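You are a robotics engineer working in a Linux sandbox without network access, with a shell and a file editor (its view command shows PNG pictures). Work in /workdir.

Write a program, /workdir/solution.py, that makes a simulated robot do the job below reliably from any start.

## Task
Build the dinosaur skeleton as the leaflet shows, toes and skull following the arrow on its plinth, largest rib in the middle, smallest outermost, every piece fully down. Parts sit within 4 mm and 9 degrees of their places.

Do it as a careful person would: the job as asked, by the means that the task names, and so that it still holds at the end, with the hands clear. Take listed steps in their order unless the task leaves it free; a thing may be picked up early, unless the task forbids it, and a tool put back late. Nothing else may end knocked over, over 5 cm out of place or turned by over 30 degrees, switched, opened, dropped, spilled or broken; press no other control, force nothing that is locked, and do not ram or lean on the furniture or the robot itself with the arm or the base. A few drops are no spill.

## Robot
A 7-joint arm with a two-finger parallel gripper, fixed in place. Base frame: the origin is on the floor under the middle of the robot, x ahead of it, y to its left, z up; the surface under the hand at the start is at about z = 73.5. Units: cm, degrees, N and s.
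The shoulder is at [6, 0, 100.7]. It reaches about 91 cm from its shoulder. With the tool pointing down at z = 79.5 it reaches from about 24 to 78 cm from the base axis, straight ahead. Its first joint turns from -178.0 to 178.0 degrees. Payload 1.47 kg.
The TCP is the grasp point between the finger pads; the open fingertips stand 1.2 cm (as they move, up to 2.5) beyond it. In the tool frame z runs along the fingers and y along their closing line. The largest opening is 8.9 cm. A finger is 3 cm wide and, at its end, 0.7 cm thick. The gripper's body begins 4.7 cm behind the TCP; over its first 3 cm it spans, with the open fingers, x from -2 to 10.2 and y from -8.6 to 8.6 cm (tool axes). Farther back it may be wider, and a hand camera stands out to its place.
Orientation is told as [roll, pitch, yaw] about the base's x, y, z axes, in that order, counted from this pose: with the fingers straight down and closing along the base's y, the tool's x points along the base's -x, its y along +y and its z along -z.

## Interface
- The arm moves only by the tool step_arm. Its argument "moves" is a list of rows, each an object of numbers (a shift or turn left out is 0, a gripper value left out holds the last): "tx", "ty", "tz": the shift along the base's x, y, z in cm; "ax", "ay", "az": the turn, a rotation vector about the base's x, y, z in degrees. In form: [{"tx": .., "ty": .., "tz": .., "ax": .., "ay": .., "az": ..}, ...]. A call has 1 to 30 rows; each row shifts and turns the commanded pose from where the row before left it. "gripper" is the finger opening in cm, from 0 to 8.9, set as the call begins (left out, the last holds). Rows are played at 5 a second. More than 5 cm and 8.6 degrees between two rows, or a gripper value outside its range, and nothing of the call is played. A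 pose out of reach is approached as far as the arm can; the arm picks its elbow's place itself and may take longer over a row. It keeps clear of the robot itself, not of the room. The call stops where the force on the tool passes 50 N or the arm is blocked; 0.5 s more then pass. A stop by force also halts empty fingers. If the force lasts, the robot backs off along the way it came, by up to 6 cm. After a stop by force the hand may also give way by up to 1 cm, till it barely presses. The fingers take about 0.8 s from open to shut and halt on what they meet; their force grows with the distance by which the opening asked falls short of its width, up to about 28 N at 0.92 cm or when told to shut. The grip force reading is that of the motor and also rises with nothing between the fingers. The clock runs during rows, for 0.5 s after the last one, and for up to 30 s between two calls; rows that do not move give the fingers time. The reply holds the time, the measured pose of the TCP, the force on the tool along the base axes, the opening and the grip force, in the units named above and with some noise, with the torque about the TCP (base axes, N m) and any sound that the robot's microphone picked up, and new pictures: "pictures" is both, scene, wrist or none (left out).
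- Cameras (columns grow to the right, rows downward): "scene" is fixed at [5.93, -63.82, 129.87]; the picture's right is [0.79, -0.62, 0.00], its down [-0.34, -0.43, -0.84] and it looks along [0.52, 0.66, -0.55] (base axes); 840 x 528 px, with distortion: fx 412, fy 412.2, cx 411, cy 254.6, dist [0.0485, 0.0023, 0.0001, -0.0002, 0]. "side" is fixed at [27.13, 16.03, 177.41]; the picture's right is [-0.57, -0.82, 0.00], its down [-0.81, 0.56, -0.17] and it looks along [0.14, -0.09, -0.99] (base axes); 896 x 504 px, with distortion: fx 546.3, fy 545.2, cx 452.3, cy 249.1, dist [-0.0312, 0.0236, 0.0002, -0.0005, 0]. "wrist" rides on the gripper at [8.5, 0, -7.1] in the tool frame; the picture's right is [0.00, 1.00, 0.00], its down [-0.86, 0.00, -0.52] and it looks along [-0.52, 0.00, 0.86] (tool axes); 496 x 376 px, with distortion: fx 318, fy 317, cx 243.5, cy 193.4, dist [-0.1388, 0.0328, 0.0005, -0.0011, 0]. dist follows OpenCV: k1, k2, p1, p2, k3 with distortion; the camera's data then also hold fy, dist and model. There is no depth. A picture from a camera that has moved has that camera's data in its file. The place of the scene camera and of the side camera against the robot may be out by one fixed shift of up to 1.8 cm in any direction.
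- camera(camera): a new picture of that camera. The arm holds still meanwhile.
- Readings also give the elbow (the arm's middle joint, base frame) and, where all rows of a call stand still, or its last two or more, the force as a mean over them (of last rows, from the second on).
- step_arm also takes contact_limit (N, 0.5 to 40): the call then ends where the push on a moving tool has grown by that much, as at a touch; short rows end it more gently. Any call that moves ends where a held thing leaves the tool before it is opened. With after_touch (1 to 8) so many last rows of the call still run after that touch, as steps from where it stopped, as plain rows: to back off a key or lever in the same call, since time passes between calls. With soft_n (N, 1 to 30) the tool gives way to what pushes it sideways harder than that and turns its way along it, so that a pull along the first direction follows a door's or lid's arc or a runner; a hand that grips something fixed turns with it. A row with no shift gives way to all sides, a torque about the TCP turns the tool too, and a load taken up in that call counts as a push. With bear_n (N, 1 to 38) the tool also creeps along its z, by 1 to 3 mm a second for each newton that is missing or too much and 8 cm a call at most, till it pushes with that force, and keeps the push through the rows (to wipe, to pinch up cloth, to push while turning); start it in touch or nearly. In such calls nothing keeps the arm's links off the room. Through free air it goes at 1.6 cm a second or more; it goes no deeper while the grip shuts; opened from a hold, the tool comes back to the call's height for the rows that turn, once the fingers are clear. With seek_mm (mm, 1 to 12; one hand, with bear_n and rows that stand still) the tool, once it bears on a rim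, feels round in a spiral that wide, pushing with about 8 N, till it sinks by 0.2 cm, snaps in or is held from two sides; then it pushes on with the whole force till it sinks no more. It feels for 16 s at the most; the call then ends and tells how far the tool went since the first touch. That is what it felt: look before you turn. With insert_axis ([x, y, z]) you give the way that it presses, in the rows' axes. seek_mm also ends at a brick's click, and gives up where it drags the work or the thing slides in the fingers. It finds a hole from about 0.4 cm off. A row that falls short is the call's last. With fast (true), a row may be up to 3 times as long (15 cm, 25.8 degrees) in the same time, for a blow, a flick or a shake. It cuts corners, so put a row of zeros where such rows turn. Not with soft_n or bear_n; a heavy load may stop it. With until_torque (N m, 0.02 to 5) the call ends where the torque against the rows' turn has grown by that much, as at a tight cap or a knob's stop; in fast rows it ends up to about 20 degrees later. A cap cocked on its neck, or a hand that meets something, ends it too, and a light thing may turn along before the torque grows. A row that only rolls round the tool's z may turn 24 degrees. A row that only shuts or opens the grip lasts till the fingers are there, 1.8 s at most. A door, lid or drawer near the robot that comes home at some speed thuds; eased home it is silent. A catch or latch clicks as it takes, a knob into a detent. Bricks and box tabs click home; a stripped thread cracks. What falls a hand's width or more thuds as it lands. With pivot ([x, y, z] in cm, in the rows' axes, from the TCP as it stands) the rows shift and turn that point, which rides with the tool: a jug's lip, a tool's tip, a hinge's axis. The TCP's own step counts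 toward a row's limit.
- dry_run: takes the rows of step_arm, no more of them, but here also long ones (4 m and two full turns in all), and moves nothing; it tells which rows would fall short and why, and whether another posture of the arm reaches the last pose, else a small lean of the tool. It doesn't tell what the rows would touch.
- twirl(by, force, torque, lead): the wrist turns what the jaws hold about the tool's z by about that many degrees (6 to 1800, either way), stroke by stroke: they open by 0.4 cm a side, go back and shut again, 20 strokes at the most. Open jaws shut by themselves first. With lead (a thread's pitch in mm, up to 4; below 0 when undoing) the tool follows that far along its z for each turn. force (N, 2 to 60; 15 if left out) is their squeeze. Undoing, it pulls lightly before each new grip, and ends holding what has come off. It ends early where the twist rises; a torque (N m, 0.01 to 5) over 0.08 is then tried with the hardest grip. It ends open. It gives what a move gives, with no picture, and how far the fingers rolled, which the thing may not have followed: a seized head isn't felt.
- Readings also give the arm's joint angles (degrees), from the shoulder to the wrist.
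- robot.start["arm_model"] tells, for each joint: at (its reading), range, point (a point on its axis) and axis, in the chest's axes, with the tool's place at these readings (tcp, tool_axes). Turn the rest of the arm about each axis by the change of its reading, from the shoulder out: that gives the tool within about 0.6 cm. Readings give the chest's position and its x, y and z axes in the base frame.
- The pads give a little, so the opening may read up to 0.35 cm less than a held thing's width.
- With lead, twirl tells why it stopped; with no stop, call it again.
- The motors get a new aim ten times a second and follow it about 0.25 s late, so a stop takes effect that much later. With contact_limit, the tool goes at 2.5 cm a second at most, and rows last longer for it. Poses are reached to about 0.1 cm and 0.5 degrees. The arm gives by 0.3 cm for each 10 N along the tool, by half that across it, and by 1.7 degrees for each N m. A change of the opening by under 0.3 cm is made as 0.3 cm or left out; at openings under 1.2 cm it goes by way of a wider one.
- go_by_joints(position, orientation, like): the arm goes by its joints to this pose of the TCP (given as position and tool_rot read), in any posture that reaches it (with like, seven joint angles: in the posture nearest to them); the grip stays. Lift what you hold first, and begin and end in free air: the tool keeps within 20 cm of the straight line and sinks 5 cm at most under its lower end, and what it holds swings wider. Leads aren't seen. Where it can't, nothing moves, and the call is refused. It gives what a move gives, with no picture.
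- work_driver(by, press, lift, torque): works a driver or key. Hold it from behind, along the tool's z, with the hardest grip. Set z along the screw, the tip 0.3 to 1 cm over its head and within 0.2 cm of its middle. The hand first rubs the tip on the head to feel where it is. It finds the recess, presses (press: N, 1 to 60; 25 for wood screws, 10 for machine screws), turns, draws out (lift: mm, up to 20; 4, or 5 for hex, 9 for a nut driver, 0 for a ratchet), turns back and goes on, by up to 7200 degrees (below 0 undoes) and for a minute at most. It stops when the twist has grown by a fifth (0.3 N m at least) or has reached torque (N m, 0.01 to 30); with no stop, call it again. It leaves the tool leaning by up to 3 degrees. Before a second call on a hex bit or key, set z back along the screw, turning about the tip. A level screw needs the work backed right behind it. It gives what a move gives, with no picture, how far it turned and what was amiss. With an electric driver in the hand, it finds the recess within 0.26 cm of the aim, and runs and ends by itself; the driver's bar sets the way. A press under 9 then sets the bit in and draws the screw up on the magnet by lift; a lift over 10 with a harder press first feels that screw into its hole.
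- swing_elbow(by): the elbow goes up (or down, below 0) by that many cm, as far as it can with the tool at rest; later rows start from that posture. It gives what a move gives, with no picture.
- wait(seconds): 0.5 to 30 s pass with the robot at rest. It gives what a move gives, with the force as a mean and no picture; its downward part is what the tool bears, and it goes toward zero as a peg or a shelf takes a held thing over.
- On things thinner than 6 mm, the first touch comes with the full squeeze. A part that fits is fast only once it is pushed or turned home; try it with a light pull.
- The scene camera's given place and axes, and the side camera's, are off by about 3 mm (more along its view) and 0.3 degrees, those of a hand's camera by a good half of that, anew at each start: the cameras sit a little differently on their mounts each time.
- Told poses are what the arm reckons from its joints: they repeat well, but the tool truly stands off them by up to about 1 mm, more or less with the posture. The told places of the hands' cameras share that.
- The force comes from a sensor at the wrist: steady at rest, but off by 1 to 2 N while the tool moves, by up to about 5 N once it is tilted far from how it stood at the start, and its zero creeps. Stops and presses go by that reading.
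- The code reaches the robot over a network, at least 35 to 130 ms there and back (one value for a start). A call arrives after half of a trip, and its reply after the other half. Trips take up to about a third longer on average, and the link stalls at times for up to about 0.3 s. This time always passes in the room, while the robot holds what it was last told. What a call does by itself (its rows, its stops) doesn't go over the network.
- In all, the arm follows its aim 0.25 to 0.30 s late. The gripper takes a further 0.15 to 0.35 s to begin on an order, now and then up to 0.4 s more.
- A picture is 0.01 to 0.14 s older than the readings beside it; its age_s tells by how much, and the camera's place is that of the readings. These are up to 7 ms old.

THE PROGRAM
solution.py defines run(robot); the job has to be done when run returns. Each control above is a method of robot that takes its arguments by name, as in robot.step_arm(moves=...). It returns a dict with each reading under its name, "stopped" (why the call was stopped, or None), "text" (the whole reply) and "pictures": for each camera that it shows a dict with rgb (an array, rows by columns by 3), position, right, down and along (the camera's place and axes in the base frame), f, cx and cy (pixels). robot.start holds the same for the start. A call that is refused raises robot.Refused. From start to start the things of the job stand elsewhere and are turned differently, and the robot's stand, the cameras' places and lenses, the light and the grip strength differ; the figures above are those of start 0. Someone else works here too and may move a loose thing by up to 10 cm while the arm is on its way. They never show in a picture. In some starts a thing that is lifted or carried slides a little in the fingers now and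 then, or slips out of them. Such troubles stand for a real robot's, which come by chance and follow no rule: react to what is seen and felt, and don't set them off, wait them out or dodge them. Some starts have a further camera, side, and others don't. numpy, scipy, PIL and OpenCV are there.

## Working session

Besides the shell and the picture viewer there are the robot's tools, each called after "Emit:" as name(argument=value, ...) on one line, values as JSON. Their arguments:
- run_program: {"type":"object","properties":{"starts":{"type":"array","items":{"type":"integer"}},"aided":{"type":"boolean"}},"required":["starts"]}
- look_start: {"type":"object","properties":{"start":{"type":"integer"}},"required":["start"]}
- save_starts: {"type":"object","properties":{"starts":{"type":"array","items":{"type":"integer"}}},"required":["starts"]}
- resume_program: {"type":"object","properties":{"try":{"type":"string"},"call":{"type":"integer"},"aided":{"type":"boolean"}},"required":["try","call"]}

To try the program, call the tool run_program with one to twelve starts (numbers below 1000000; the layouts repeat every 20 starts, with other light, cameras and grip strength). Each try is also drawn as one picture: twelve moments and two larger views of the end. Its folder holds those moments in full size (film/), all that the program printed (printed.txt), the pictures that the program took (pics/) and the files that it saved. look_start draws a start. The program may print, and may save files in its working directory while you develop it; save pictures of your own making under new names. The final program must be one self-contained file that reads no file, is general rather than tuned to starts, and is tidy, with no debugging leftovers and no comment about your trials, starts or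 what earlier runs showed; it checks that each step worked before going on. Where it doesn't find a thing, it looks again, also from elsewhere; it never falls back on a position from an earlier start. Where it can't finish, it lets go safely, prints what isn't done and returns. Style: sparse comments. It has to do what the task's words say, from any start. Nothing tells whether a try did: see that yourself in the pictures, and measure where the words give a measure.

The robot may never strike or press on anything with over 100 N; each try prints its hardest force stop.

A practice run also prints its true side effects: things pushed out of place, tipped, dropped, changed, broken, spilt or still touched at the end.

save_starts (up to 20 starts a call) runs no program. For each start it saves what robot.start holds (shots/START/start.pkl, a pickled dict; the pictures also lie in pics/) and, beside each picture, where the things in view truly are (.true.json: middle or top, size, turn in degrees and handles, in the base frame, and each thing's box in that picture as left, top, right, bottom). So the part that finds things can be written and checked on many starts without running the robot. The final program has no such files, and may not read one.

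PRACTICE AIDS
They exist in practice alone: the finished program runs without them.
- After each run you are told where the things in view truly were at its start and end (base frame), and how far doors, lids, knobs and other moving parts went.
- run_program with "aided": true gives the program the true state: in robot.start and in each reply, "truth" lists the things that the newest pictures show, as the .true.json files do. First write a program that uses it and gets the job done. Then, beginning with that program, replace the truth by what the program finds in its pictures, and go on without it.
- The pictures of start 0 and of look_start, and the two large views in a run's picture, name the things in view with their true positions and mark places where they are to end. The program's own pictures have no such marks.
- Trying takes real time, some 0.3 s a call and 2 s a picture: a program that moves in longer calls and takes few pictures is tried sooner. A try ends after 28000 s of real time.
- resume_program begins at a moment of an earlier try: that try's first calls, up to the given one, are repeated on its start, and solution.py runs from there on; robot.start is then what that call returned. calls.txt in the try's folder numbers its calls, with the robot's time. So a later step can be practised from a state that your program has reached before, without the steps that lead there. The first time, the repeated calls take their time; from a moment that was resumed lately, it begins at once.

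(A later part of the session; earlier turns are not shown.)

```bash
cd /workdir && cat src/b_kit.py && cat src/d_arm.py
```

```text
# ---------------------------------------------------------------- the kit

TABLE, MAT, GREEN, PAPER, WOOD, OTHER, HIDDEN = range(7)


def spread(length):
    count = round(length / 0.35)
    return (np.arange(count) + 0.5) / max(count, 1)


class Prism:
    """An outline in the x-z plane, with a thickness along y."""
    CELL, RIM = 0.05, 2.0

    def __init__(self, outline, thickness=0.5, colour=WOOD, plain=True):
        outline = np.array(outline, float)
        if cv2.contourArea(outline.astype(np.float32), True) < 0:
            outline = outline[::-1]
        self.outline, self.half, self.colour, self.plain = outline, thickness / 2, colour, plain
        self.low, self.high = outline.min(0) - self.RIM, outline.max(0) + self.RIM
        inside = np.zeros(np.ceil((self.high - self.low) / self.CELL).astype(int)[::-1] + 1, np.uint8)
        cv2.fillPoly(inside, [np.round((outline - self.low) / self.CELL).astype(np.int32)], 1)
        self.field = self.CELL * (cv2.distanceTransform(1 - inside, cv2.DIST_L2, 5) + inside
                                  - cv2.distanceTransform(inside, cv2.DIST_L2, 5))
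        self.middle = np.insert(np.argwhere(inside).mean(0)[::-1] * self.CELL + self.low, 1, 0)

        across = np.array([0.0, 1, 0])
        corners = np.insert(outline, 1, 0, axis=1)
        sides = np.roll(corners, -1, 0) - corners
        outward = unit(np.cross(across, sides))
        rim, edges = [], []
        for corner, side, out, before in zip(corners, sides, outward, np.roll(outward, 1, 0)):
            for t in spread(norm(side)):
                rim.append((corner + t * side, out))
                edges += [(rim[-1][0] + s * self.half * across, unit(side), out, s * across) for s in (-1, 1)]
            if before @ side < 0:
                edges += [(corner + (t - 0.5) * thickness * across, across, out, before)
                          for t in spread(thickness + 0.4)]
        self.rings = np.array([corners + s * self.half * across for s in (-1, 1)])
        self.rim, self.rim_normals = np.swapaxes(rim, 0, 1)
        self.edges = np.swapaxes(edges, 0, 1)

    def distance(self, points):
        flat = points[..., ::2]
        near = np.clip(flat, self.low, self.high)
        cell = ((near - self.low) / self.CELL + 0.5).astype(int)
        a = self.field[cell[..., 1], cell[..., 0]] + norm(flat - near, axis=-1)
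        b = abs(points[..., 1]) - self.half
        return np.hypot(np.maximum(a, 0), np.maximum(b, 0)) + np.minimum(np.maximum(a, b), 0)


def mirrored(half):
    return half + [(-x, z) for x, z in half[::-1]]


def notch(x, mouth, floor):
    """A slot, as met when going anticlockwise round an outline."""
    w = 0.28 if mouth > floor else -0.28
    return [(x + w, mouth), (x + w, floor), (x - w, floor), (x - w, mouth)]


def block(length, width, bottom, top, colour=WOOD):
    return Prism(mirrored([(length / 2, bottom), (length / 2, top)]), width, colour, plain=colour in (GREEN, MAT))


def leg(front, back):
    return Prism(front + notch(0, 9, 8) + back + mirrored([(-0.79, 1.2), (-0.79, 0.15), (-0.64, 0)]))


def rib(w, length):
    half = [(0.28, 0), (0.28, -1), (0.72, -1), (w / 2, -0.4), (w - 1, -1), (w - 0.7, -2.15), (w - 0.7, -length),
            (w - 0.2, -length), (w, -2.15), (w - 0.3, -0.6), (0.62 * w, 0.8), (0.7, 1.4), (0.7, 3.2)]
    return Prism(np.add(mirrored(half), (0, length)))


SHAPES = {
    'thin leg': leg([(1.7, 1.2), (1.4, 1.8), (0.6, 2.2), (0.4, 4.4), (0.2, 5.4), (1.2, 7.2), (1.1, 9)],
                    [(-1.1, 9), (-1.3, 7.4), (-1.0, 5.6), (-1.2, 5.0), (-0.7, 4.2), (-1.1, 1.2)]),
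    'thick leg': leg([(2.1, 1.2), (1.7, 1.9), (0.4, 2.4), (0.2, 4.0), (1.5, 5.8), (1.9, 7.6), (1.3, 9)],
                     [(-1.3, 9), (-2.0, 7.8), (-1.2, 6.2), (-0.4, 5.4), (-1.2, 4.0), (-1.2, 1.2)]),
    'cross bar': Prism(mirrored([(1.4, 0.5), (2.2, 0)] + notch(3.4, 0, 1)
                                + [(4.6, 0), (4.7, 1.4), (4.2, 2.2), (1.6, 2.6), (0.28, 2.6), (0.28, 1.6)])),
    'backbone': Prism([(-5.2, -2.2), (5.2, -2.2), (6, -3.4)] + notch(7, -3.4, -2.4)
                      + [(8, -3.4), (10.8, -1.4), (13, 1.8), (14.5, 6), (14.1, 6), (14.1, 7.4), (12.9, 7.4),
                         (12.9, 6), (12.5, 6), (11.8, 3.4), (10.4, 1.2), (8.2, 0)]
                      + [point for x in (4.6, 2.3, 0, -2.3, -4.6) for point in notch(x, 0, -1)]
                      + [(-6, 0), (-9.2, -1.1)] + notch(-10, -1.1, -2) + [(-10.8, -1.1), (-12, -2.3)]
                      + notch(-12.8, -2.3, -3.2) + [(-13.6, -2.3), (-17.5, -4.8), (-17.2, -5.2), (-13.6, -4.3),
                                                    (-11.8, -4.2), (-9.2, -3.2), (-8, -3.4)]
                      + notch(-7, -3.4, -2.4) + [(-6, -3.4)]),
    'large rib': rib(4.1, 5.6),
    'medium rib': rib(3.4, 4.5),
    'small rib': rib(2.7, 3.4),
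    'tail bone': Prism(mirrored([(0.28, 0.9), (0.28, 0), (1.3, 0), (1.3, 0.7), (1.7, 1.6), (0.7, 2.1), (0.6, 3.6)])),
    'skull': Prism([(-1.3, 0), (3.25, 0), (3.7, 0.4), (3.5, 1.2), (1.9, 1.55), (0.7, 2.6), (-0.7, 2.5), (-1.5, 1.2)], 1.5),
}


class Thing:
    """A rigid thing made of prisms; it goes along with whatever it rests on."""

    def __init__(self, name, solids):
        self.name, self.solids = name, solids
        self.base, self.local = None, None

    @property
    def pose(self):
        return self.local if self.base is None else self.base.pose @ self.local

    @property
    def known(self):
        return self.local is not None and (self.base is None or self.base.known)

    def put(self, T, base=None):
        self.base, self.local = base, T if base is None else inv(base.pose) @ T

    def placed_solids(self):
        T = self.pose
        return [(prism, T @ local) for prism, local in self.solids]


class Seat:
    """Where a piece sits when fully down, and how deep the joint is."""

    def __init__(self, base, local, depth):
        self.base, self.local, self.depth = base, local, depth

    @property
    def pose(self):
        return self.base.pose @ self.local


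class Piece(Thing):
    def __init__(self, name, socket, seat, hold):
        super().__init__(name, [(SHAPES[name], pose())])
        self.shape, self.socket, self.seat = SHAPES[name], socket, seat
        self.base, self.local = socket.base, socket.local
        self.hold, self.supports = pose(hold[0], 0, hold[1]), []
        self.overhangs = name in ('tail bone', 'skull')
        self.push = 3 if self.overhangs else 10 if name.endswith('leg') else 5
        self.done, self.last_seen = False, None
        self.turns = [pose(), pose(yaw=180)] if name.split()[-1] in ('bar', 'rib', 'bone') else [pose()]

    @property
    def middle(self):
        return apply(self.pose, self.shape.middle)[0]

    @property
    def aim(self):
        return min((self.seat.pose @ turn for turn in self.turns), key=lambda T: apart(T, self.pose)[1])

    def within(self, distance, turn):
        """Whether it is that near its place on the model."""
        shift = self.middle - apply(self.aim, self.shape.middle)[0]
        return norm(shift) < distance and apart(self.aim, self.pose)[1] < turn

    @property
    def overlap(self):
        """How far it can slide down in the fingers that hold it."""
        return min(apply(self.local, self.shape.rim)[:, 2].max(), 4.5)

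    def lose(self):
        self.last_seen = self.pose if self.known else self.last_seen
        self.put(None)

    def balls(self, T):
        return np.c_[apply(T, self.shape.rim - 0.25 * self.shape.rim_normals), np.full(len(self.shape.rim), 0.25)]


def make_kit():
    """The plinth, the two racks, the leaflet, and the pieces in the leaflet's order."""
    plinth = Thing('plinth', [(block(21, 13, 0.22, 2, GREEN), pose()), (block(10, 1.8, 1.98, 2, PAPER), pose(y=5.3))])
    legs = Thing('leg rack', [(block(30, 16, 0.3, 0.7, MAT), pose())])
    ribs = Thing('rib rack', [(block(30, 19, 0.3, 0.7, MAT), pose())])
    leaflet = Thing('leaflet', [(Prism([(-0.7, 0), (15, 0), (14.4, 27)], 44, OTHER, plain=False), pose())])
    post = Prism(mirrored([(1.5, -5.8), (1.5, -1.4), (0.28, -1.4), (0.28, -2.4)]))
    pieces = []
    # name, rack, place there, socket length and depth, place on the plinth, joint depth, fingertips on the piece
    for name, rack, start, (length, depth), end, joint, hold in [
        ('thin leg', legs, (-10.5, -4.05, 0.8, 90), (2.25, 1.2), (7, 3.4, 0.8), 1.2, (0, 4.6)),
        ('thin leg', legs, (-3.5, -4.05, 0.8, 90), (2.25, 1.2), (7, -3.4, 0.8), 1.2, (0, 4.6)),
        ('thick leg', legs, (3.5, -4.05, 0.8, 90), (2.25, 1.2), (-7, 3.4, 0.8), 1.2, (0, 4.6)),
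        ('thick leg', legs, (10.5, -4.05, 0.8, 90), (2.25, 1.2), (-7, -3.4, 0.8), 1.2, (0, 4.6)),
        ('cross bar', ribs, (9.8, 7, 0.8), (9.85, 0.8), (7, 0, 7.8, 90), 2, (0, 1.05)),
        ('cross bar', ribs, (9.8, 0, 0.8), (9.85, 0.8), (-7, 0, 7.8, 90), 2, (0, 1.05)),
        ('backbone', legs, (1.3, 4.5, 6.6), (0, 2), (0, 0, 11.8), 2, (0.8, -3.6)),
        ('large rib', ribs, (0, 0, 0.8), (8.7, 0.6), (0, 0, 5.2, 90), 2, (0, 6.2)),
        ('medium rib', ribs, (0, 7, 0.8), (7.3, 0.6), (2.3, 0, 6.3, 90), 2, (0, 5.1)),
        ('medium rib', ribs, (-10, -7, 0.8), (7.3, 0.6), (-2.3, 0, 6.3, 90), 2, (0, 5.1)),
        ('small rib', ribs, (-10, 7, 0.8), (5.8, 1.2), (4.6, 0, 7.4, 90), 2, (0, 4.0)),
        ('small rib', ribs, (-10, 0, 0.8), (5.8, 1.2), (-4.6, 0, 7.4, 90), 2, (0, 4.0)),
        ('tail bone', ribs, (-2.5, -7, 0.8), (3.3, 0.8), (-12.8, 0, 7.7, 90), 1.8, (0, 1.7)),
        ('tail bone', ribs, (4, -7, 0.8), (3.3, 0.8), (-10, 0, 8.9, 90), 1.8, (0, 1.7)),
        ('skull', ribs, (11, -7.5, 2.23, 90, 4), (0, 1.4), (13.5, 0, 17.8), 1.4, (0.6, -0.5)),
    ]:
        if name == 'backbone':
            rack.solids += [(post, pose(*start) @ pose(x, yaw=90)) for x in (-7, 7)]
        elif name == 'skull':
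            rack.solids.append((block(1.2, 0.5, -1.43, depth), pose(*start[:4])))
        else:
            rack.solids.append((block(length, 1.16, 0, depth), pose(*start)))
        pieces.append(Piece(name, Seat(rack, pose(*start), depth), Seat(plinth, pose(*end), joint), hold))
    for piece, supports in zip(pieces[4:], [pieces[0:2], pieces[2:4], pieces[4:6]] + 8 * [pieces[6:7]]):
        piece.supports = supports
    return plinth, [legs, ribs], leaflet, pieces


def finger_rise(opening):
    return np.interp(opening, [2, 4, 6, 7.5, 8.9], [0, 0.1, 0.4, 0.75, 1.25])


def finger_boxes(opening):
    """Lowest and highest corners, in the hand frame, of boxes round the fingers and their links."""
    y, z = opening / 2, finger_rise(opening)
    outer = min(y + 5, 8.6)
    one = np.array([[(-1.6, y, z), (1.6, y + 0.7, z + 1.5)],
                    [(-1.6, y, z + 1.0), (1.6, y + 1.3, z + 4.2)],
                    [(-1.6, y, z + 3.6), (1.6, y + 1.9, z + 5.6)],
                    [(-1.5, y + 0.8, z + 4.7), (1.5, y + 3.2, z + 7.2)],
                    [(-1.5, outer - 3, z + 6), (1.5, outer, z + 9.5)]])
    return np.concatenate([one, np.sort(one * [1, -1, 1], axis=1)])


PALM_BOXES = np.array([[(-2.9, -5.3, 7), (2.9, 5.3, 13)], [(-4, -5.3, 9), (4, 5.3, 26)],
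                       [(2.4, -1.8, 10.2), (6, 1.8, 14.8)], [(-10.8, -2.3, 8.6), (-6.6, 2.3, 13)],
                       [(-9, -2, 11.5), (-3, 2, 17)], [(-11, -11, 19), (11, 11, 41)]])


@cache
def hand_balls(opening):
    """Centres and radii of balls that fill the fingers, the palm, the camera and the wrist."""
    balls = []
    for low, high in np.concatenate([finger_boxes(opening), PALM_BOXES]):
        r = (high - low).min() / 2
        axes = [np.linspace(a + r, b - r, 1 + int(np.ceil((b - a - 2.01 * r) / (1.2 * r)))) for a, b in zip(low, high)]
        balls.append(np.stack(np.meshgrid(*axes, [r]), -1).reshape(-1, 4))
    return np.concatenate(balls)


# ---------------------------------------------------------------- the arm

TIP = 2.5


class Arm:
    """Moves the hand frame: origin between the shut fingertips, z up the fingers, y across them."""

    def __init__(self, robot):
        self.robot, self.state = robot, robot.start
        model = robot.start['arm_model']
        chest = np.eye(4)
        chest[:3, :3] = np.transpose(robot.start['chest axes'])
        chest[:3, 3] = robot.start['chest position']
        self.pivots = apply(chest, model['point'])
        self.axes = unit(np.array(model['axis']) @ chest[:3, :3].T)
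        self.zero, self.limits = np.array(model['at']), np.array(model['range'], float)
        self.home = self.hand
        self.shoulder, self.holding = self.pivots[1], False
        # The elbow and the wrist are kept short of straight, and the elbow short of folded.
        bends = np.outer(np.arange(*self.limits[3]), np.eye(7)[3])
        self.limits[3, 0] = bends[norm(self.forward(bends)[1][:, 5] - self.shoulder, axis=1).argmax(), 3]
        self.limits[3, 1], self.limits[5, 0] = 178, 12

    @property
    def hand(self):
        roll, pitch, yaw = self.state['tool_rot']
        return pose(*self.state['position'], yaw, pitch, roll) @ pose(z=-TIP)

    pose, known = hand, True

    @property
    def opening(self):
        return self.state['grip_width']

    @property
    def joints(self):
        return np.array(self.state['joint angles'])

    def bearing(self, point):
        return np.degrees(np.arctan2(point[..., 1] - self.shoulder[1], point[..., 0] - self.shoulder[0]))

    def forward(self, joints):
        T = np.tile(np.eye(4), (len(joints), 1, 1))
        pivots, axes = [], []
        for pivot, axis, angle in zip(self.pivots, self.axes, (joints - self.zero).T):
            pivots.append(T[:, :3, :3] @ pivot + T[:, :3, 3])
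            axes.append(T[:, :3, :3] @ axis)
            link = np.tile(np.eye(4), (len(joints), 1, 1))
            link[:, :3, :3] = Rotation.from_rotvec(np.outer(angle, axis), degrees=True).as_matrix()
            link[:, :3, 3] = pivot - link[:, :3, :3] @ pivot
            T = T @ link
        return T @ self.home, np.stack(pivots, 1), np.stack(axes, 1)

    def postures(self, hands):
        """Elbow-up joint angles for these hand poses, and how strained each is (inf: out of reach)."""
        hands = np.reshape(hands, (-1, 4, 4))
        q = np.tile([0.0, 10, 0, 100, 0, 70, 0], (len(hands), 1))
        q[:, 0] = self.bearing(hands[:, :3, 3] + 25 * hands[:, :3, 2])
        q[:, 6] = 180 + q[:, 0] - yaw_of(hands)
        for _ in range(14):
            T, pivots, axes = self.forward(q)
            turn = Rotation.from_matrix(hands[:, :3, :3] @ np.swapaxes(T[:, :3, :3], 1, 2)).as_rotvec()
            miss = np.c_[hands[:, :3, 3] - T[:, :3, 3], 30 * turn]
            J = np.concatenate([np.cross(axes, T[:, None, :3, 3] - pivots), 30 * axes], 2)
            J[:, 2] = 0
            step = np.degrees(np.linalg.solve(J @ np.swapaxes(J, 1, 2) + 3 * np.eye(7), J @ miss[..., None]))[..., 0]
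            q += step / np.maximum(1, abs(step).max(1, keepdims=True) / 25)
        q[:, 6] = wrap(q[:, 6])
        room = np.minimum(q - self.limits[:, 0], self.limits[:, 1] - q)
        strain = (np.maximum(0, 1 - room / [30, 30, 30, 25, 90, 35, 90]) ** 2).sum(1)
        return q, np.where((norm(miss, axis=1) < 0.5) & (room.min(1) > 4), strain, np.inf)

    def strain(self, hands):
        return self.postures(hands)[1]

    def eased(self, hands, most):
        """The poses, leaning towards the robot by up to that much where the arm would be stretched."""
        hands = np.array(hands).reshape(-1, 4, 4)
        for _ in range(int(most / 1.5)):
            far = self.postures(hands)[0][:, 3] < self.limits[3, 0] + 22
            if not far.any():
                break
            axis = unit(np.cross(hands[far, :3, 3] - self.shoulder, [0, 0, 1]))
            hands[far] = nudged(hands[far], np.c_[0 * axis, 1.5 * axis])
        return hands

    def between(self, start, goal):
        """Poses along a straight line, turning as the hand would if each joint moved evenly."""
        first, last = self.postures([start, goal])[0]
        count = 2 + int(max(apart(start, goal)[0] / 2.5, norm(last - first) / 7.5))
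        hands = self.forward(np.linspace(first, last, count))[0]
        hands[:, :3, 3] = np.linspace(start[:3, 3], goal[:3, 3], count)
        return np.array([start, *hands[1:-1], goal])

    def note(self, reply):
        self.state = reply
        if self.holding and ('left the tool' in (reply['stopped'] or '') or self.opening < 0.15):
            self.holding = False
            raise Trouble('it slipped out of the fingers')
        return reply['stopped']

    def follow(self, hands, stride=4.5, turn=8.0, **options):
        """Goes straight from pose to pose; returns why it stopped early, if it did."""
        rows, at = [], self.hand
        for goal in hands:
            for T in line(at, goal, stride, turn):
                step = step_between(at @ pose(z=TIP), T @ pose(z=TIP))
                rows.append(dict(zip(('tx', 'ty', 'tz', 'ax', 'ay', 'az'), step.tolist())))
                at = T
        for first in range(0, len(rows), 30):
            if stopped := self.note(self.robot.step_arm(moves=rows[first:first + 30], **options)):
                return stopped
        return None

    def feel(self, shift, force=3):
        """Moves slowly by shift, or till it keeps meeting something; returns how far it is short."""
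        end, way, short = self.hand[:3, 3] + shift, unit(np.array(shift, float)), norm(shift)
        while short > 0.1:
            before = short
            if not self.follow([pose(*way * short) @ self.hand], stride=0.2, contact_limit=force):
                break
            short = (end - self.hand[:3, 3]) @ way
            if before - short < 0.15:
                return max(short, 0.01)
        return 0.0

    def rest(self, rows, **options):
        self.note(self.robot.step_arm(moves=[{'tx': 0.0}] * rows, **options))

    def force(self):
        self.rest(4)
        return np.array(self.state['mean force'])

    def grip(self, opening):
        if abs(opening - self.opening) > 0.25:
            self.rest(5, gripper=float(opening))

    def settle(self, goal, point, tolerance=0.06):
        """Brings a point that rides with the hand to where it is with the hand at goal."""
        for _ in range(4):
            miss = (apply(goal, point) - apply(self.hand, point))[0]
            askew = apart(self.hand, goal)[1] > 0.6
            if norm(miss * [1, 1, 0.5]) < tolerance and not askew:
                return
            self.follow([goal if askew else pose(*miss) @ self.hand])

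    def swing(self, hand):
        """Goes there by the joints; tells whether it arrived in the posture meant."""
        tcp, posture = hand @ pose(z=TIP), self.postures(hand)[0][0]
        try:
            self.note(self.robot.go_by_joints(
                position=tcp[:3, 3].tolist(), like=posture.tolist(),
                orientation=Rotation.from_matrix(tcp[:3, :3]).as_euler('xyz', degrees=True).tolist()))
        except self.robot.Refused:
            return False
        return abs(self.joints - posture).max() < 50
```

```bash
cd /workdir && cat src/f_plan.py && cat src/d_grips.py
```

```text
# ---------------------------------------------------------------- planning a move

class Planner(Cell):
    """Chooses how to take a piece, and where to put it down if it cannot go straight to its seat."""

    def __init__(self, robot):
        super().__init__(robot)
        self.handlings = {}

    def handling(self, piece):
        if piece.name not in self.handlings:
            self.handlings[piece.name] = Handling(piece)
        return self.handlings[piece.name]

    def seating(self, piece):
        """For each way round and each grip, the cost of seating the piece so held, and the last joint's angle."""
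        ways = self.handling(piece)
        usable = np.flatnonzero(ways.by_faces & (lean_of(ways.poses) < 32))
        cost, roll = np.full((len(piece.turns), len(ways.grips)), np.inf), np.zeros((len(piece.turns), len(ways.grips)))
        for k, turn in enumerate(piece.turns):
            hands = raised(piece.seat.pose @ turn @ ways.poses[usable], 0.8)
            clear = self.gaps(hands, ways.balls(usable), piece) > 0
            cost[k, usable] = np.where(clear, self.effort(hands) + lean_of(hands) / 60, np.inf)
            roll[k, usable] = self.arm.postures(hands)[0][:, 6]
        return cost, roll

    def way_out(self, hand, balls, *but):
        """The direction of the clearest straight way from this pose to free air, and what speaks against it."""
        ways = [UP, hand[:3, 2]] + [unit(pose(yaw=yaw_of(hand) + yaw)[:3, 0] + slope * UP)
                                    for slope in (3, 1, 0.2) for yaw in range(0, 360, 45)]
        shifts = [[way * min(s, 10) + UP * max(0, s - 10) for s in np.arange(0.8, 20, 0.6)] for way in ways]
        hands = np.tile(hand, (len(ways), len(shifts[0]), 1, 1))
        hands[..., :3, 3] += shifts
        if self.gaps(hands[0], balls, *but).min() > 0.1:
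            return UP, 0.0
        room = self.gaps(hands, balls, *but).reshape(len(ways), -1)
        cost = np.maximum(0, 0.1 - room).sum(1) * 2 + (np.minimum(np.arange(len(ways)), 2) + 1 - np.dot(ways, UP)) / 5
        return ways[cost.argmin()], cost.min()

    def lift_way(self, piece, hand, width):
        if lean_of(piece.pose) < 12 and (piece.base is not None or piece.within(3, 20)):
            return UP, 0.0
        # The racks' sockets are modelled solid, yet they let a piece out upwards.
        balls = np.r_[hand_balls(width), piece.balls(inv(hand) @ piece.pose)]
        way, cost = self.way_out(hand, balls, piece, *self.racks)
        return (way, cost) if way is UP else self.way_out(hand, balls, piece)

    def choose(self, piece):
        """A grip, if there is room for one, and the way round to seat the piece, if that grip allows it."""
        ways = self.handling(piece)
        seating, rolls = self.seating(piece)
        after = ways.costs(seating.min(0))[0]
        hands = piece.pose @ ways.poses
        some = np.flatnonzero((lean_of(hands) < 66) & np.isfinite(after))
        some = some[np.argsort((ways.faults + after)[some])][:None if piece.base is None else 12]
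        room = self.gaps(hands[some], ways.balls(some), piece) if len(some) else np.zeros(0)
        some, room = some[room > -0.08], room[room > -0.08]
        if not len(some):
            return None, None
        hands = self.arm.eased(hands[some], 3)
        cost = (ways.faults + after)[some] + self.effort(hands) + (lean_of(hands) / 70) ** 4 + 4 * np.maximum(0, 0.07 - room)
        best = (np.inf, None)
        for k in np.argsort(cost)[:40]:
            if cost[k] < best[0]:
                width = ways.widths[some[k]]
                total = cost[k] + self.way_out(hands[k], hand_balls(width + PLAY))[1] + self.lift_way(piece, hands[k], width)[1]
                best = min(best, (total, k))
        if best[1] is None:
            return None, None
        index = some[best[1]]
        grip = ways.grips[index]
        dbg('  choose', len(some), best[0], 'after', after[index], 'grip', p6(grip.pose), grip.width, grip.fault, 'lean', lean_of(hands[best[1]]))
        if seating[:, index].min() > after[index]:
            return grip, None
        roll = self.arm.postures(hands[best[1]])[0][0, 6]
        return grip, piece.turns[np.argmin(seating[:, index] + abs(rolls[:, index] - roll) / 400)]

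    def parking(self, piece, grip):
        """A rest on the free table that can be reached with this grip and left with a better one."""
        ways = self.handling(piece)
        after, resting = ways.costs(self.seating(piece)[0].min(0))
        index = next(k for k, other in enumerate(ways.grips) if other is grip)
        rest = np.where(ways.suits[index], np.minimum(resting, 50), 60 + lean_of(ways.rests @ grip.pose)).argmin()
        onward = np.where(ways.suits[:, rest], ways.faults + after, np.inf)

        points = self.plan.points * [1, 1, 0] + self.table * UP
        x, y, _ = np.moveaxis(apply(inv(self.outward), points), -1, 0)
        free = (self.plan.colours == TABLE) & (x > -14) & (x < 35) & (abs(y) < 60) & (self.room(points + UP, 1, piece) > 0.6)
        space = distance_to(~free)
        places = np.array([pose(*point[:2], self.table, yaw) for point in points[::3, ::3][space[::3, ::3] > 3.5]
                           for yaw in range(0, 360, 30)]).reshape(-1, 4, 4) @ ways.rests[rest]
        if not len(places):
            raise Trouble('there is no free place on the table')
        spare = sample(space, apply(places, piece.shape.rim)[..., :2] + Plan.HALF).min(1)
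        cost = np.where(spare > 1.5, 3 / np.clip(spare, 1, 9), np.inf) + norm(places[:, :3, 3] - piece.middle, axis=1) / 100
        cost += self.effort(places @ grip.pose) + abs(wrap(yaw_of(places @ grip.pose) - yaw_of(piece.pose @ grip.pose))) / 600
        order = np.argsort(cost)[:300]
        places, cost = places[order], cost[order]

        def hindrance(k):
            hands, balls = places @ ways.poses[k], hand_balls(ways.widths[k] + 1.5)
            room = np.min([self.gaps(raised(hands, height), balls, piece) for height in (1.8, 6)], 0)
            return np.where(room > 1.1, self.effort(hands), np.inf)

        cost += hindrance(index) + np.min([onward[k] + np.minimum(hindrance(k), 5) for k in np.argsort(onward)[:4]], 0)
        cost[self.gaps(raised(places, 2.2), piece.balls(pose()), piece) < 2] = np.inf
        cost[np.argsort(cost)[40:]] = np.inf
        for k in np.flatnonzero(np.isfinite(cost)):
            way = self.arm.between(*raised(np.array([piece.pose, places[k]]) @ grip.pose, 8))
            cost[k] += min(self.arm.strain(way).max() / 3, 4)
        if np.isinf(cost.min()):
            raise Trouble('there is no free place on the table')
        dbg('  parking', rest, p6(ways.rests[rest])[3:], p6(places[cost.argmin()]), cost.min() - onward.min())
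        return places[cost.argmin()]

    def stroke(self, piece, count=4000):
        """A pose of the shut hand, and a shift from there that pushes a hemmed-in piece towards the open."""
        rng, balls, rim = self.random, hand_balls(0), apply(piece.pose, piece.shape.rim)
        ways = np.array([pose(yaw=yaw)[:3, 0] for yaw in range(0, 360, 20)])
        slid = rim + ways[:, None] * np.arange(0.5, 4.1, 0.5)[:, None, None, None]
        scope = np.cumprod(self.room(slid + 0.2 * UP, 1, piece).min(2) > 0.1, 0).mean(0)
        gain = 4 * scope + sum(self.room(slid[-1] + height * UP, 6, piece).mean(1) / height for height in (2, 5))

        picks = rng.integers(len(ways), size=count)
        hands = np.array([pose(yaw=towards, pitch=max(lean, 0)) @ pose(yaw=yaw)
                          for towards, lean, yaw in rng.uniform((0, -30, 0), (360, 62, 360), (count, 3))])
        centres = apply(hands, balls[:, :3])
        lowest = centres[np.arange(count), (centres[..., 2] - balls[:, 3]).argmin(1)]
        hands[:, :3, 3] = rng.choice(rim, count) + rng.uniform(0, 0.3, (count, 1)) * UP - 1.5 * ways[picks] - lowest
        before, after = ((piece.shape.distance(apply(inv(piece.pose), apply(hands, balls[:, :3]) + s * ways[picks, None]))
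                          - balls[:, 3]).min(1) for s in (0, 1.5))
        hands, picks = (a[(before > 0.3) & (after < -0.2)] for a in (hands, picks))
        room = np.min([self.gaps(nudged(hands, np.c_[s * ways[picks], 0 * ways[picks]]), balls, piece) for s in range(6)], 0)
        lever = abs(np.cross(hands[:, :3, 3] - piece.middle, ways[picks])[:, 2])
        cost = np.where(room > 0.05, self.effort(hands) + lean_of(hands) / 60 + lever / 3 - gain[picks], np.inf)
        for k in np.argsort(cost)[:20]:
            if np.isfinite(cost[k]) and self.way_out(hands[k], balls)[1] < 0.6:
                dbg('  stroke', p6(hands[k]), ways[picks[k]], cost[k])
                return hands[k], (2 + 3 * scope[picks[k]]) * ways[picks[k]]
        raise Trouble('the fingers cannot get at it')


# ---------------------------------------------------------------- ways of holding a piece

Grip = namedtuple('Grip', 'pose width fault by_faces')
PLAY = 0.7
PAD = np.stack(np.meshgrid(np.arange(-1.55, 1.6, 0.1), [0], np.arange(0.05, 4, 0.1)), -1).reshape(-1, 3)


def face_grips(piece):
    """Hand poses on the piece with a finger on each face, and what speaks against each."""
    shape = piece.shape
    found = [(piece.hold @ pose(z=abs(pitch) / 35, pitch=pitch), abs(pitch) / 30) for pitch in (0, -12, 12)]
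    for pitch in range(0, 360, 15):
        frame = pose(*shape.middle, pitch=pitch)
        x, _, z = apply(inv(frame), shape.rim).T
        for side in np.arange(-12, 12.1, 1.5):
            under = z[abs(x - side) < 1.3]
            for depth in (0.55, 1.0, 1.8, 3.0) if len(under) else ():
                T = frame @ pose(side, 0, under.max() - depth)
                area = (shape.distance(apply(T, PAD)) < 0).sum() / 100
                if area > 0.8:
                    found.append((T, 0.8 + 1 / area + abs(side) / 10))
    return [Grip(T @ pose(yaw=flip), 2 * shape.half, fault, True) for T, fault in found for flip in (0, 180)]


def edge_grips(piece):
    """The same with the fingers on its rim, which is all that a piece lying flat offers."""
    shape, grips = piece.shape, []
    corners = shape.rings.mean(0)
    rim = np.concatenate([np.linspace(a, b, 2 + int(norm(b - a) / 0.05)) for a, b in zip(corners, np.roll(corners, 1, 0))])
    for tilt in (0, -22, 22, -45, 45, 58):
        tip = pose(z=0.38 - shape.half, pitch=tilt) @ pose(-1.42 * np.sign(tilt), 0, -0.3)
        pad = apply(tip, PAD)
        reach = pad[pad[:, 2] < 0.2, 0]
        for frame in (pose(*shape.middle, pitch=turn, roll=side) for turn in range(0, 360, 15) for side in (-90, 90)):
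            x, y, _ = apply(inv(frame), rim).T
            for at in np.arange(x.min() - reach.max() + 0.8, x.max() - reach.min() - 0.7, 0.4):
                beyond = np.maximum(x - at - reach.max(), at + reach.min() - x)
                pinched = beyond < 0
                sides, *shifted = (np.array([y[beyond < by].min(), y[beyond < by].max()]) for by in (0, -0.25, 0.25))
                slope = abs(shifted - sides).max() / 0.25
                first, second = (x[pinched & (abs(y - side) < 0.04)] for side in sides)
                width = round(sides[1] - sides[0], 1)
                skew = max(first.min() - second.max(), second.min() - first.max(), 0) / max(width, 0.1)
                if 0.5 < width < 7 and slope < 0.4 and skew < 0.2:
                    lever = np.hypot(first.mean(), sides.mean())
                    brink = max(0, x.min() - at - reach.min(), at + reach.max() - x.max()) / np.ptp(reach)
                    fault = 1 + 3 * slope + 5 * skew + lever / 12 + brink / 2 + (tilt / 90) ** 2 + 0.3 / width
                    T = frame @ pose(at, sides.mean()) @ tip @ pose(z=-finger_rise(width))
                    grips.append(Grip(T, width, fault, False))
    return grips


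def rests(shape):
    """The poses in which the shape can lie or stand on a level surface at the origin."""
    turns, middle = [pose(roll=-90), pose(roll=90)], shape.middle[::2]
    hull = cv2.convexHull(np.float32(shape.outline))[:, 0]
    for a, b in zip(hull, np.roll(hull, -1, 0)):
        along = unit(b - a)
        foot, height = (middle - a) @ along, (middle - a) @ [-along[1], along[0]]
        if min(foot, norm(b - a) - foot) > 0.08 * height:
            turns.append(pose(pitch=np.degrees(np.arctan2(along[1], along[0]))))
    poses = [turn @ pose(*-shape.middle) for turn in turns]
    return np.array([raised(T, -apply(T, shape.rings)[..., 2].min()) for T in poses])


class Handling:
    """A piece's grips and rests, and which grips can be used in which rest."""

    def __init__(self, piece):
        self.rests, self.grips, suits = rests(piece.shape), [], []
        for grip in face_grips(piece) + edge_grips(piece):
            balls = hand_balls(grip.width + PLAY)
            centres = apply(grip.pose, balls[:, :3])
            if (piece.shape.distance(centres) - balls[:, 3]).min() > 0.15:
                self.grips.append(grip)
                suits.append(((apply(self.rests, centres)[..., 2] - balls[:, 3]).min(1) > 0.05)
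                             & (lean_of(self.rests @ grip.pose) < 53))
        self.suits = np.array(suits)
        self.poses, self.widths, self.faults, self.by_faces = map(np.array, zip(*self.grips))

    def balls(self, chosen):
        return np.array([np.r_[hand_balls(width), hand_balls(width + PLAY)] for width in self.widths[chosen]])

    def costs(self, direct):
        """What is still to do after each grip and from each rest, given the cost of seating it straight away."""
        after = direct
        for _ in range(4):
            resting = 1.5 + np.where(self.suits, (self.faults + after)[:, None], np.inf).min(0)
            after = np.minimum(direct, np.where(self.suits, resting, np.inf).min(1))
        return after, resting

    def distrust(self, grip, by):
        near = norm(self.poses[:, :3, 3] - grip.pose[:3, 3], axis=1) < 1
        self.faults[near & (abs(self.poses[:, :3, 1] @ grip.pose[:3, 1]) > 0.98)] += by
```

```bash
cd /workdir && cat src/e_cell.py && cat dev/t_resume.py dev/sk.py dev/build.py dev/t_end.py dev/tr.py; ls dev; ls
```

```text
# ---------------------------------------------------------------- the workplace

CAMERA, SIGHT = np.array([-8.5, 0, 9.6]), unit(np.array([0.34, 0, -1]))
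UP = np.array([0.0, 0, 1])
WIDE = 8.9


class Cell:
    """Knows where things are, looks at them, and moves the hand among them."""

    def __init__(self, robot):
        self.arm = Arm(robot)
        self.plinth, self.racks, self.leaflet, self.pieces = make_kit()
        self.stands = [self.plinth, *self.racks]
        self.things = [*self.stands, self.leaflet, *self.pieces]
        self.mount, self.table, self.table_hue, self.plan = np.eye(4), 73.5, None, None
        self.random = np.random.default_rng(0)

    @property
    def held(self):
        return next((piece for piece in self.pieces if piece.base is self.arm), None)

    def solids(self, *but):
        return [solid for thing in self.things if thing.known and thing not in but and thing.base is not self.arm
                for solid in thing.placed_solids()]

    def room(self, points, reach, *but):
        """How far each point is from the nearest thing; exact up to reach."""
        room = points[..., 2] - self.table
        low = room < 28 + reach
        points, least, reach = points[low], room[low], np.broadcast_to(reach, low.shape)[low]
        for prism, T in self.solids(*but):
            corners, near = apply(T, prism.rings.reshape(-1, 3)), np.arange(len(points))
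            for axis in (2, 1, 0):
                along = points[near, axis]
                near = near[np.maximum(corners[:, axis].min() - along, along - corners[:, axis].max()) < reach[near]]
            least[near] = np.minimum(least[near], prism.distance(apply(inv(T), points[near])))
        room[low] = least
        return room

    def gaps(self, poses, balls, *but):
        """The least room, up to 3 cm, round these balls at each of the poses."""
        points = apply(np.reshape(poses, (-1, 4, 4)), balls[..., :3])
        return (self.room(points, balls[..., 3] + 3, *but) - balls[..., 3]).min(1, initial=3)

    def effort(self, hands):
        """The arm's strain at each pose; inf where it is out of reach or the forearm would meet something."""
        joints, strain = self.arm.postures(hands)
        pivots = self.arm.forward(joints)[1]
        forearm = np.linspace(pivots[:, 3], pivots[:, 5], 7, axis=1)
        return np.where(self.room(forearm, 9).min(1) < 8, np.inf, strain)

    def lifted(self, hands):
        """The poses, raised till hand and load are clear of everything, with room for the load to slide."""
        hands, bodies = np.array(hands), [(0, hand_balls(round(self.arm.opening, 1)))]
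        if piece := self.held:
            bodies += [(slide, piece.balls(piece.local)) for slide in np.linspace(0, max(piece.overlap - 0.5, 1), 3)]
        tight = np.ones(len(hands), bool)
        while tight.any():
            tight[tight] = np.min([self.gaps(raised(hands[tight], -slide), balls) for slide, balls in bodies], 0) < 1.6
            hands[tight, 2, 3] += 0.7
        return hands

    def route(self, start, goal):
        """A way that rises just enough to pass over everything."""
        hands = self.lifted(self.arm.between(start, goal))
        z = np.pad(hands[:, 2, 3], 1, 'edge')
        z = np.max([z[:-2], z[1:-1], z[2:]], 0)
        hands[:, 2, 3] = np.minimum(np.maximum.accumulate(z), np.maximum.accumulate(z[::-1])[::-1])
        return self.arm.eased([*hands, goal], 9)

    def station(self, bearing, radius, height):
        return pose(*apply(pose(*self.arm.shoulder[:2], self.table, bearing), [radius, 0, height])[0])

    def travel(self, goal, lead=()):
        """Takes the hand, by way of the poses in lead, to a pose in free air."""
        arm = self.arm
        start = lead[-1] if lead else arm.hand
        distance, turn = apart(start, goal)
        if not self.held and (distance > 25 or turn > 100 or abs(arm.joints[2]) > 25):
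            ends = arm.eased([raised(T, max(0, self.table + 28 - T[2, 3])) for T in (start, goal)], 30)
            if np.isfinite(arm.strain(ends)).all():
                arm.follow([*lead, *self.route(start, ends[0])])
                if not arm.swing(ends[1]):
                    arm.swing(self.station(arm.bearing(goal[:3, 3]), 42, 30) @ pose(yaw=yaw_of(goal)))
                start, lead = arm.hand, ()
        way = self.route(start, goal)
        stopped = arm.follow([*lead, *way])
        distance, turn = apart(arm.hand, way[-1])
        dbg('travel', p6(goal), arm.joints, distance, stopped or '') if stopped or distance > .5 else 0
        if stopped or distance > 1 or turn > 3:
            raise Trouble(f'the arm fell short: {stopped or "out of reach"}')

    def look(self):
        self.arm.rest(1, pictures='wrist')
        return View(self.arm.state['pictures']['wrist'], self.arm.hand, self.arm.opening, self.mount)

    def look_round(self, points, distance, count, *but):
        """Pictures of these points from well apart, with as little as may be in the way."""
        points = np.reshape(points, (-1, 3))
        centre, spin = points.mean(0), self.random.uniform(0, 45)
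        leans = [(0, 0)] + [(lean, towards + spin) for lean in (20, 36) for towards in range(0, 360, 45)]
        choices = [(*lean, yaw + spin, back) for lean in leans for yaw in range(0, 360, 45) for back in (0, 6)]
        hands = np.array([pose(*centre, towards, lean) @ pose(yaw=yaw - towards) @ pose(*-CAMERA - (distance + back) * SIGHT)
                          for lean, towards, yaw, back in choices])
        eyes = apply(hands, CAMERA)
        sights = unit(eyes[:, 0] - centre)
        rays = points[:, None] + unit(eyes - points)[:, :, None] * np.arange(1, 14, 0.5)[:, None]
        cost = self.effort(hands) + np.array(choices) @ [0.006, 0, 0, 0.05]
        cost += 1.5 * (self.room(rays, 0.1, *but).min(2) < 0.05).mean(1)
        cost[(self.lifted(hands)[:, 2, 3] > hands[:, 2, 3]) | (sights[:, 2] < 0.55)] = np.inf
        chosen, views = [], []
        while len(chosen) < count and np.isfinite(cost.min()):
            chosen.append(cost.argmin())
            cost += 2 * np.maximum(0, 1 - norm(sights - sights[chosen[-1]], axis=1) / 0.9) ** 2
            cost += 0.5 * np.maximum(0, 1 - abs(wrap(yaw_of(hands) - yaw_of(hands[chosen[-1]]))) / 80)
        rolls = self.arm.postures(hands)[0][chosen, 6]
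        for k in np.argsort(rolls * np.sign(rolls.sum() - len(rolls) * self.arm.joints[6])):
            try:
                self.travel(hands[chosen[k]])
            except Trouble:
                continue
            views.append(self.look())
        if not views:
            raise Trouble('there is nowhere to look from')
        return views

    def look_at(self, piece, T, count):
        rim = piece.shape.rim
        return self.look_round(apply(T, rim[::len(rim) // 8]), 16.5 + 0.4 * np.ptp(rim[:, 0]), count, piece)

    def stand_back(self):
        """Lifts the empty hand and opens it, so that the fingers hide little."""
        self.arm.follow(self.route(self.arm.hand, self.lifted([raised(self.arm.hand, 5)])[0]))
        self.arm.grip(WIDE)

    def overview(self, bearings, radius=46, pitch=25):
        arm, views = self.arm, []
        arm.follow(self.route(arm.hand, raised(arm.hand, max(0, self.table + 32 - arm.hand[2, 3]))))
        if not self.held:
            arm.grip(WIDE)
        for bearing in bearings:
            arm.swing(self.station(bearing, radius, 38) @ pose(yaw=bearing + 180, pitch=pitch))
            views.append(self.look())
        return views

    def spot(self, stand, views):
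        """Searches these pictures all over for the plinth or a rack."""
        slab, before = stand.solids[0][0], stand.local
        riders, tried = [piece for piece in self.pieces if piece.base is stand], [(0.6, before)]
        for T in Plan(views, self.table_hue, self.table).places(slab.colour, np.ptp(slab.outline[:, 0]), 2 * slab.half):
            if before is None or apart(before, T)[1] < 90:
                stand.put(T)
                score = fit(views, stand, [stand, *riders], [2, 2, 1, 0, 0, 5], (20, 10, 5, 3),
                            riders=() if stand is self.plinth else riders)
                tried.append((score, stand.pose))
        stand.put(max(tried, key=lambda t: t[0])[1])
        dbg('spot', stand.name, np.array([t[0] for t in tried]), p6(stand.pose) if stand.known else None)
        return stand.local is not before

    def survey(self):
        """Finds the plinth, the racks, the leaflet and the free table."""
        views = []
        for bearings, radius in (((-45, 0, 45, 90), 46), ((68, 22, -22, -68), 54), ((-100, -35, 10, 55, 115), 38)):
            views += self.overview(bearings, radius)
            self.table_hue = table_colour(views)
            if all(self.spot(stand, views) for stand in self.stands):
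                break
        else:
            raise Trouble('the plinth or a rack is not to be seen')
        self.table = np.median([stand.pose[2, 3] for stand in self.stands])
        views += self.overview([yaw_of(self.outward)], 56, 45)
        self.plan = Plan(views, self.table_hue, self.table)
        self.leaflet.put(place_leaflet(views, self.table_hue, self.outward, self.random))
        dbg('leaflet', p6(inv(self.outward) @ self.leaflet.pose))
        return views

    @property
    def outward(self):
        """A frame midway between the racks, with x pointing away from the robot's edge of the table."""
        first, second = (rack.pose[:3, 3] for rack in self.racks)
        across = np.cross(first - second, UP)
        across *= np.sign(across @ (first + second - 2 * self.arm.shoulder))
        return pose(*(first + second) / 2, np.degrees(np.arctan2(across[1], across[0])))

    def calibrate(self):
        """Works out how the camera sits on the hand from pictures of the plinth, far and near."""
        for _ in range(3):
            far = self.survey()
            near = self.look_round(apply(self.plinth.pose, [0, 0, 2]), 19, 7)
            score = fit(far + near, self.plinth, self.things, [1, 1, 1, 0, 0, 5], (16, 8, 4, 3), (0.2, 0.2))
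            dbg('calibrate', len(near), score, p6(self.mount), p6(self.plinth.pose))
            if len(near) > 3 and score > 0.72:
                self.table = self.plinth.pose[2, 3]
                for rack in self.racks:
                    rack.local[2, 3] = self.table
                return
            self.mount[:] = np.eye(4)
        raise Trouble('the pictures of the plinth do not agree')

    def track(self, stand, views):
        """Brings the plinth's or a rack's pose up to date; tells whether it was about where expected."""
        before = stand.pose
        riders = [piece for piece in self.pieces if piece.base is stand and stand is not self.plinth]
        score = fit(views, stand, self.things, [1, 1, 0.03, 0, 0, 3], riders=riders, unseen=1.0)
        dbg('  track', stand.name, score, p6(inv(before) @ stand.pose)[:4])
        distance, turn = apart(before, stand.pose)
        if score > 0.5 and distance + turn / 5 < 1:
            return True
        stand.put(before)
        if not self.spot(stand, self.look_round(before[:3, 3] + 2 * UP, 38, 2, *self.things)):
            self.survey()
        return False

    def locate(self, piece, views, guess):
        """The best pose and score for the piece in these pictures: near the guess, in its rack or on the model."""
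        for stand in self.stands:
            if norm(stand.pose[:2, 3] - guess[:2, 3]) < 25:
                before = stand.pose
                if fit(views, stand, self.things, [1, 1, 0.03, 0, 0, 3]) < 0.6:
                    stand.put(before)
                    self.spot(stand, views)
        clues = [Clues(view, self.solids(piece), self.table_hue) for view in views]
        centre = np.r_[apply(guess, piece.shape.middle)[0, :2], self.table]
        found = [search(clues, piece.shape, centre, self.random) for _ in range(2)]
        found.append(evolve(clues, piece.shape, [guess] * 20, np.geomspace(0.15, 0.02, 20), self.random))
        found += [(T, 0.08 + np.mean([clue.support(piece.shape, T[None], 2, 250) for clue in clues]))
                  for T in (piece.socket.pose, piece.seat.pose) if norm(T[:2, 3] - centre[:2]) < 12]
        for k, (T, score) in enumerate(found):
            piece.put(T)
            share = fit(views, piece, self.things, [0.2, 0.2, 0.2, 3, 3, 3], (6, 4, 3))
            found[k] = piece.pose if share > 0.8 else T, score + 0.35 * max(0, share - 0.6) - self.doubt(piece, T)
        piece.put(None)
        dbg('  locate', np.array([f[1] for f in found]), p6(max(found, key=lambda f: f[1])[0]))
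        return max(found, key=lambda f: f[1])

    def doubt(self, piece, T):
        """What speaks against the piece resting at T: lying within something, in mid-air or far away."""
        gap = self.gaps(T, piece.balls(pose()), piece)[0]
        return (max(0, -0.6 - gap) + max(0, gap - 0.3 - piece.shape.half) + (norm(T[:3, 3] - self.arm.shoulder) > 90)) / 5

    def find(self, piece):
        """Looks for a piece where it was last, then ever farther off, and measures how it lies."""
        start = np.r_[apply(piece.last_seen, piece.shape.middle)[0, :2], self.table + 3]
        points = [apply(pose(*start, yaw), [radius, 0, 0])[0]
                  for radius, step in ((0, 360), (15, 60), (29, 30)) for yaw in range(0, 360, step)]
        points.append(apply(self.plinth.pose, [0, 0, 10])[0])
        for point in sorted(points, key=lambda point: norm(point - start)):
            if apply(inv(self.outward), point)[0, 0] < -28 or norm(point - self.arm.shoulder) > 88:
                continue
            guess = pose(*(point - start) * [1, 1, 0]) @ piece.last_seen
            with suppress(Trouble):
                self.stand_back()
                T, score = self.locate(piece, self.look_round(point, 30, 4, *self.things), guess)
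                if score > 0.4:
                    T, score = self.locate(piece, self.look_at(piece, T, 4), T)
                if score > 0.54:
                    piece.put(self.levelled(piece, T))
                    return True
        return False

    def levelled(self, piece, T):
        """T, made to rest truly on the table, a mat or the plinth if it nearly does."""
        middle = apply(T, piece.shape.middle)[0]
        for rest in rests(piece.shape):
            for height in self.table + np.array([0, 0.8, 2]):
                level = pose(*middle[:2], height, yaw_of(T @ inv(rest))) @ rest
                if norm(apply(T, piece.shape.rim) - apply(level, piece.shape.rim), axis=1).max() < 0.28:
                    return level
        return T


# test: the first FIRST pieces are on the model, the next one has fallen
FIRST = 7
def _build(self):
    a = self.arm; a.home = np.eye(4); a.home = inv(a.forward(a.joints[None])[0][0]) @ a.hand
    for p in self.pieces[:FIRST]:
        p.base, p.local, p.done = self.plinth, p.seat.local, True
    p = self.pieces[FIRST]
    p.put(None)
    self.calibrate()
    p.last_seen = p.socket.pose
    self.fit_piece(p)
Builder.build = _build
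import glob,re,sys,numpy as np
name=sys.argv[1]
num=lambda s:[float(x) for x in re.findall(r'-?\d+\.\d*(?:e-?\d+)?',s)]
for f in sorted(sum([glob.glob('/workdir/runs/%s*/log.txt'%p) for p in sys.argv[2:]],[])):
    on=False; out=[]; sup=[0,0,0]
    for l in open(f):
        l=l.split(']',1)[-1]
        if '=====' in l:
            on=name in l
            if on: out.append('#')
        elif on:
            if 'choose' in l: out.append('g%d'%abs(num(l.split('grip')[1])[3]))
            if 'in hand' in l and abs(num(l)[2])>0.07: out.append('h%.2f'%num(l)[2])
            if 'support' in l and 'amiss' not in l: sup=num(l)[1:]
            if ' down' in l and 'put' not in l:
                v=num(l); out.append('(%.2f %.2f z%.2f F%.1f%s)'%(v[1]-(sup[0] if name=='skull' else 0),v[2]-(sup[1] if name=='skull' else 0),v[3],v[-1],'!'*('True' in l)))
            if 'inspect' in l and name in l: v=num(l); out.append('I%.2f z%.2f p%.0f'%(v[0],v[3],v[5]))
    print(f.split('/')[-2][:3],f.split('start')[1][:3],' '.join(out)[:260])
"""build.py [final | test_main.py]: joins src/*.py to solution.py; lines starting with dbg( are dropped in the final build"""
import sys,glob,re
src=''.join(open(f).read() for f in sorted(glob.glob('/workdir/src/*.py')))
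if sys.argv[1:]==['final']:
    src=''.join(l for l in src.splitlines(True) if not l.strip().startswith('dbg(')).rstrip()+'\n'
else:
    for f in sys.argv[1:]: src+='\n'+open(f).read()
    src+=open('/workdir/dev/hook.py').read()
compile(src,'solution.py','exec')
open('/workdir/solution.py','w').write(src)
# test: how far the stands have moved by the end
_cal, _bld = Cell.calibrate, Builder.build
def _cal2(s):
    _cal(s); s.first = [t.pose.copy() for t in s.stands]
def _bld2(s):
    _bld(s)
    for t in s.racks:
        s.spot(t, s.look_round(t.pose[:3, 3] + 2 * UP, 34, 2, *s.things))
    print('stands moved', [np.round(apart(a, t.pose), 1).tolist() for a, t in zip(s.first, s.stands)])
Cell.calibrate, Builder.build = _cal2, _bld2
"""tr.py RUN a b name...: true poses of things at calls a..b, when they change"""
import sys,pickle,glob
d=sorted(glob.glob('/workdir/runs/*%s*'%sys.argv[1]))[-1]; L=pickle.load(open(d+'/rec.pkl','rb')); last=None
for i in range(int(sys.argv[2]),min(len(L),int(sys.argv[3])+1)):
    n,k,r=L[i]
    if isinstance(r,str): continue
    s=' | '.join('%s %s y%g t%s'%(x['name'][:5],x['centre'],x['yaw'],x.get('tilt')) for x in r.get('truth',[]) if any(a in x['name'] for a in sys.argv[4:]))
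    if s!=last: print(i,r['position'],r.get('mean force',r['ft_force']),s); last=s
aid1.py
b.py
br.py
build.py
bv.py
c.py
cal1.py
dims.py
ed.py
ev1.py
f1.py
final_v1.py
fit011.pkl
flat.pkl
hook.py
inj.sh
l.py
m1.py
m2.py
m3.py
m4.py
mkbench.py
o.py
off.npy
p.py
r.py
s.py
s.sh
sk.py
slides.py
st.py
sum1.py
t_collect.py
t_drop.py
t_end.py
t_flat.py
t_inj.py
t_probe.py
t_resume.py
tab.py
tab2.py
tr.py
u.py
v1.py
v2.py
w.py
xlib.py
bench
dev
pics
runs
shots
solution.py
src
start0
```

```bash
cd /workdir && python3 dev/sk.py skull 033 034 035 036 037 | head -60; ls runs | tail -60 | tr '\n' ' '
```

```text
033 404 
035 404 
036 405 
037 500 # g0 h-0.12 (0.02 0.03 z0.96 F0.3) (0.05 0.04 z0.50 F0.1) I0.94 z0.11 p2
037 501 # g180 h0.20 (-0.01 0.05 z0.93 F-0.0) (-0.08 0.16 z0.52 F0.3) I0.98 z0.15 p-1
037 502 # g0 g134 g134 g0 g58 g180 g180 h-0.35 (-0.02 -0.03 z0.96 F-0.0) (-0.08 0.07 z0.48 F0.1) I0.74 z0.54 p6 I0.84 z0.53 p8 I0.97 z0.07 p3
037 503 # g0 h0.21 (-0.02 0.02 z0.87 F-0.0) (-0.07 0.00 z0.46 F0.2) I0.77 z0.31 p1
037 504 # g180 h0.13 (-0.01 0.02 z0.98 F-0.2) (0.10 -0.04 z0.44 F-0.1) I0.90 z0.15 p2 # I0.96 z0.21 p3
037 505 # g0 (-0.04 -0.01 z0.98 F1.6) (0.11 -0.01 z1.00 F0.3) (0.05 0.05 z0.37 F0.7) I0.94 z-0.38 p6 I0.91 z-0.37 p7 I0.94 z-0.36 p6 g180 g180 (0.00 0.01 z0.94 F0.1) (-0.03 0.02 z0.45 F0.6) I0.72 z-0.33 p3 I0.87 z-0.36 p5 I0.78 z-0.31 p4 g180 g0 g0 g135 g0 g22 g158 g1
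037 506 # g180 h0.28 (0.11 -0.12 z1.06 F-0.0) (0.08 -0.02 z0.46 F1.1) (0.06 -0.02 z0.95 F0.1) (0.01 0.04 z0.46 F1.2) (0.02 0.08 z0.93 F0.2) (-0.06 0.17 z0.49 F1.1) (0.05 -0.15 z0.98 F1.9) (-0.11 0.01 z0.98 F1.6) g180 h-0.20 (0.08 0.03 z0.98 F0.1) (0.06 -0.02 z0.42 F0.
037 507 # g180 (-0.07 -0.02 z0.97 F0.2) (-0.08 0.00 z0.44 F0.2) I0.93 z0.14 p2
037 508 # g0 h0.10 (0.02 0.01 z0.90 F0.2) (0.03 0.01 z0.51 F-0.2) I0.87 z0.12 p2
037 509 # g180 (0.05 -0.02 z0.92 F-0.0) (0.04 -0.05 z0.42 F-0.0) I0.89 z0.13 p2
037 510 # g0 h-0.09 (0.02 0.01 z0.94 F0.0) (0.03 0.02 z0.49 F0.1) I0.94 z0.10 p2
037 511 # g180 (0.05 0.03 z0.94 F-0.2) (0.05 -0.06 z0.43 F-0.1) I1.00 z0.19 p3
023_start308 023_start309 023_start310 023_start311 023_start312 023_start313 023_start314 023_start315 023_start318 023_start319 024_start311 025_start312 026_start309 026_start311 026_start312 026_start318 027_start309 027_start310 027_start312 027_start314 028_start400 028_start401 028_start402 028_start403 028_start404 028_start405 028_start406 028_start407 028_start408 028_start409 028_start410 028_start411 029_start412 029_start413 029_start414 029_start415 029_start416 029_start417 029_start418 029_start419 030_start404 030_start405 031_start404 032_start404 033_start404 034_start404 035_start404 036_start405 037_start500 037_start501 037_start502 037_start503 037_start504 037_start505 037_start506 037_start507 037_start508 037_start509 037_start510 037_start511 
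```

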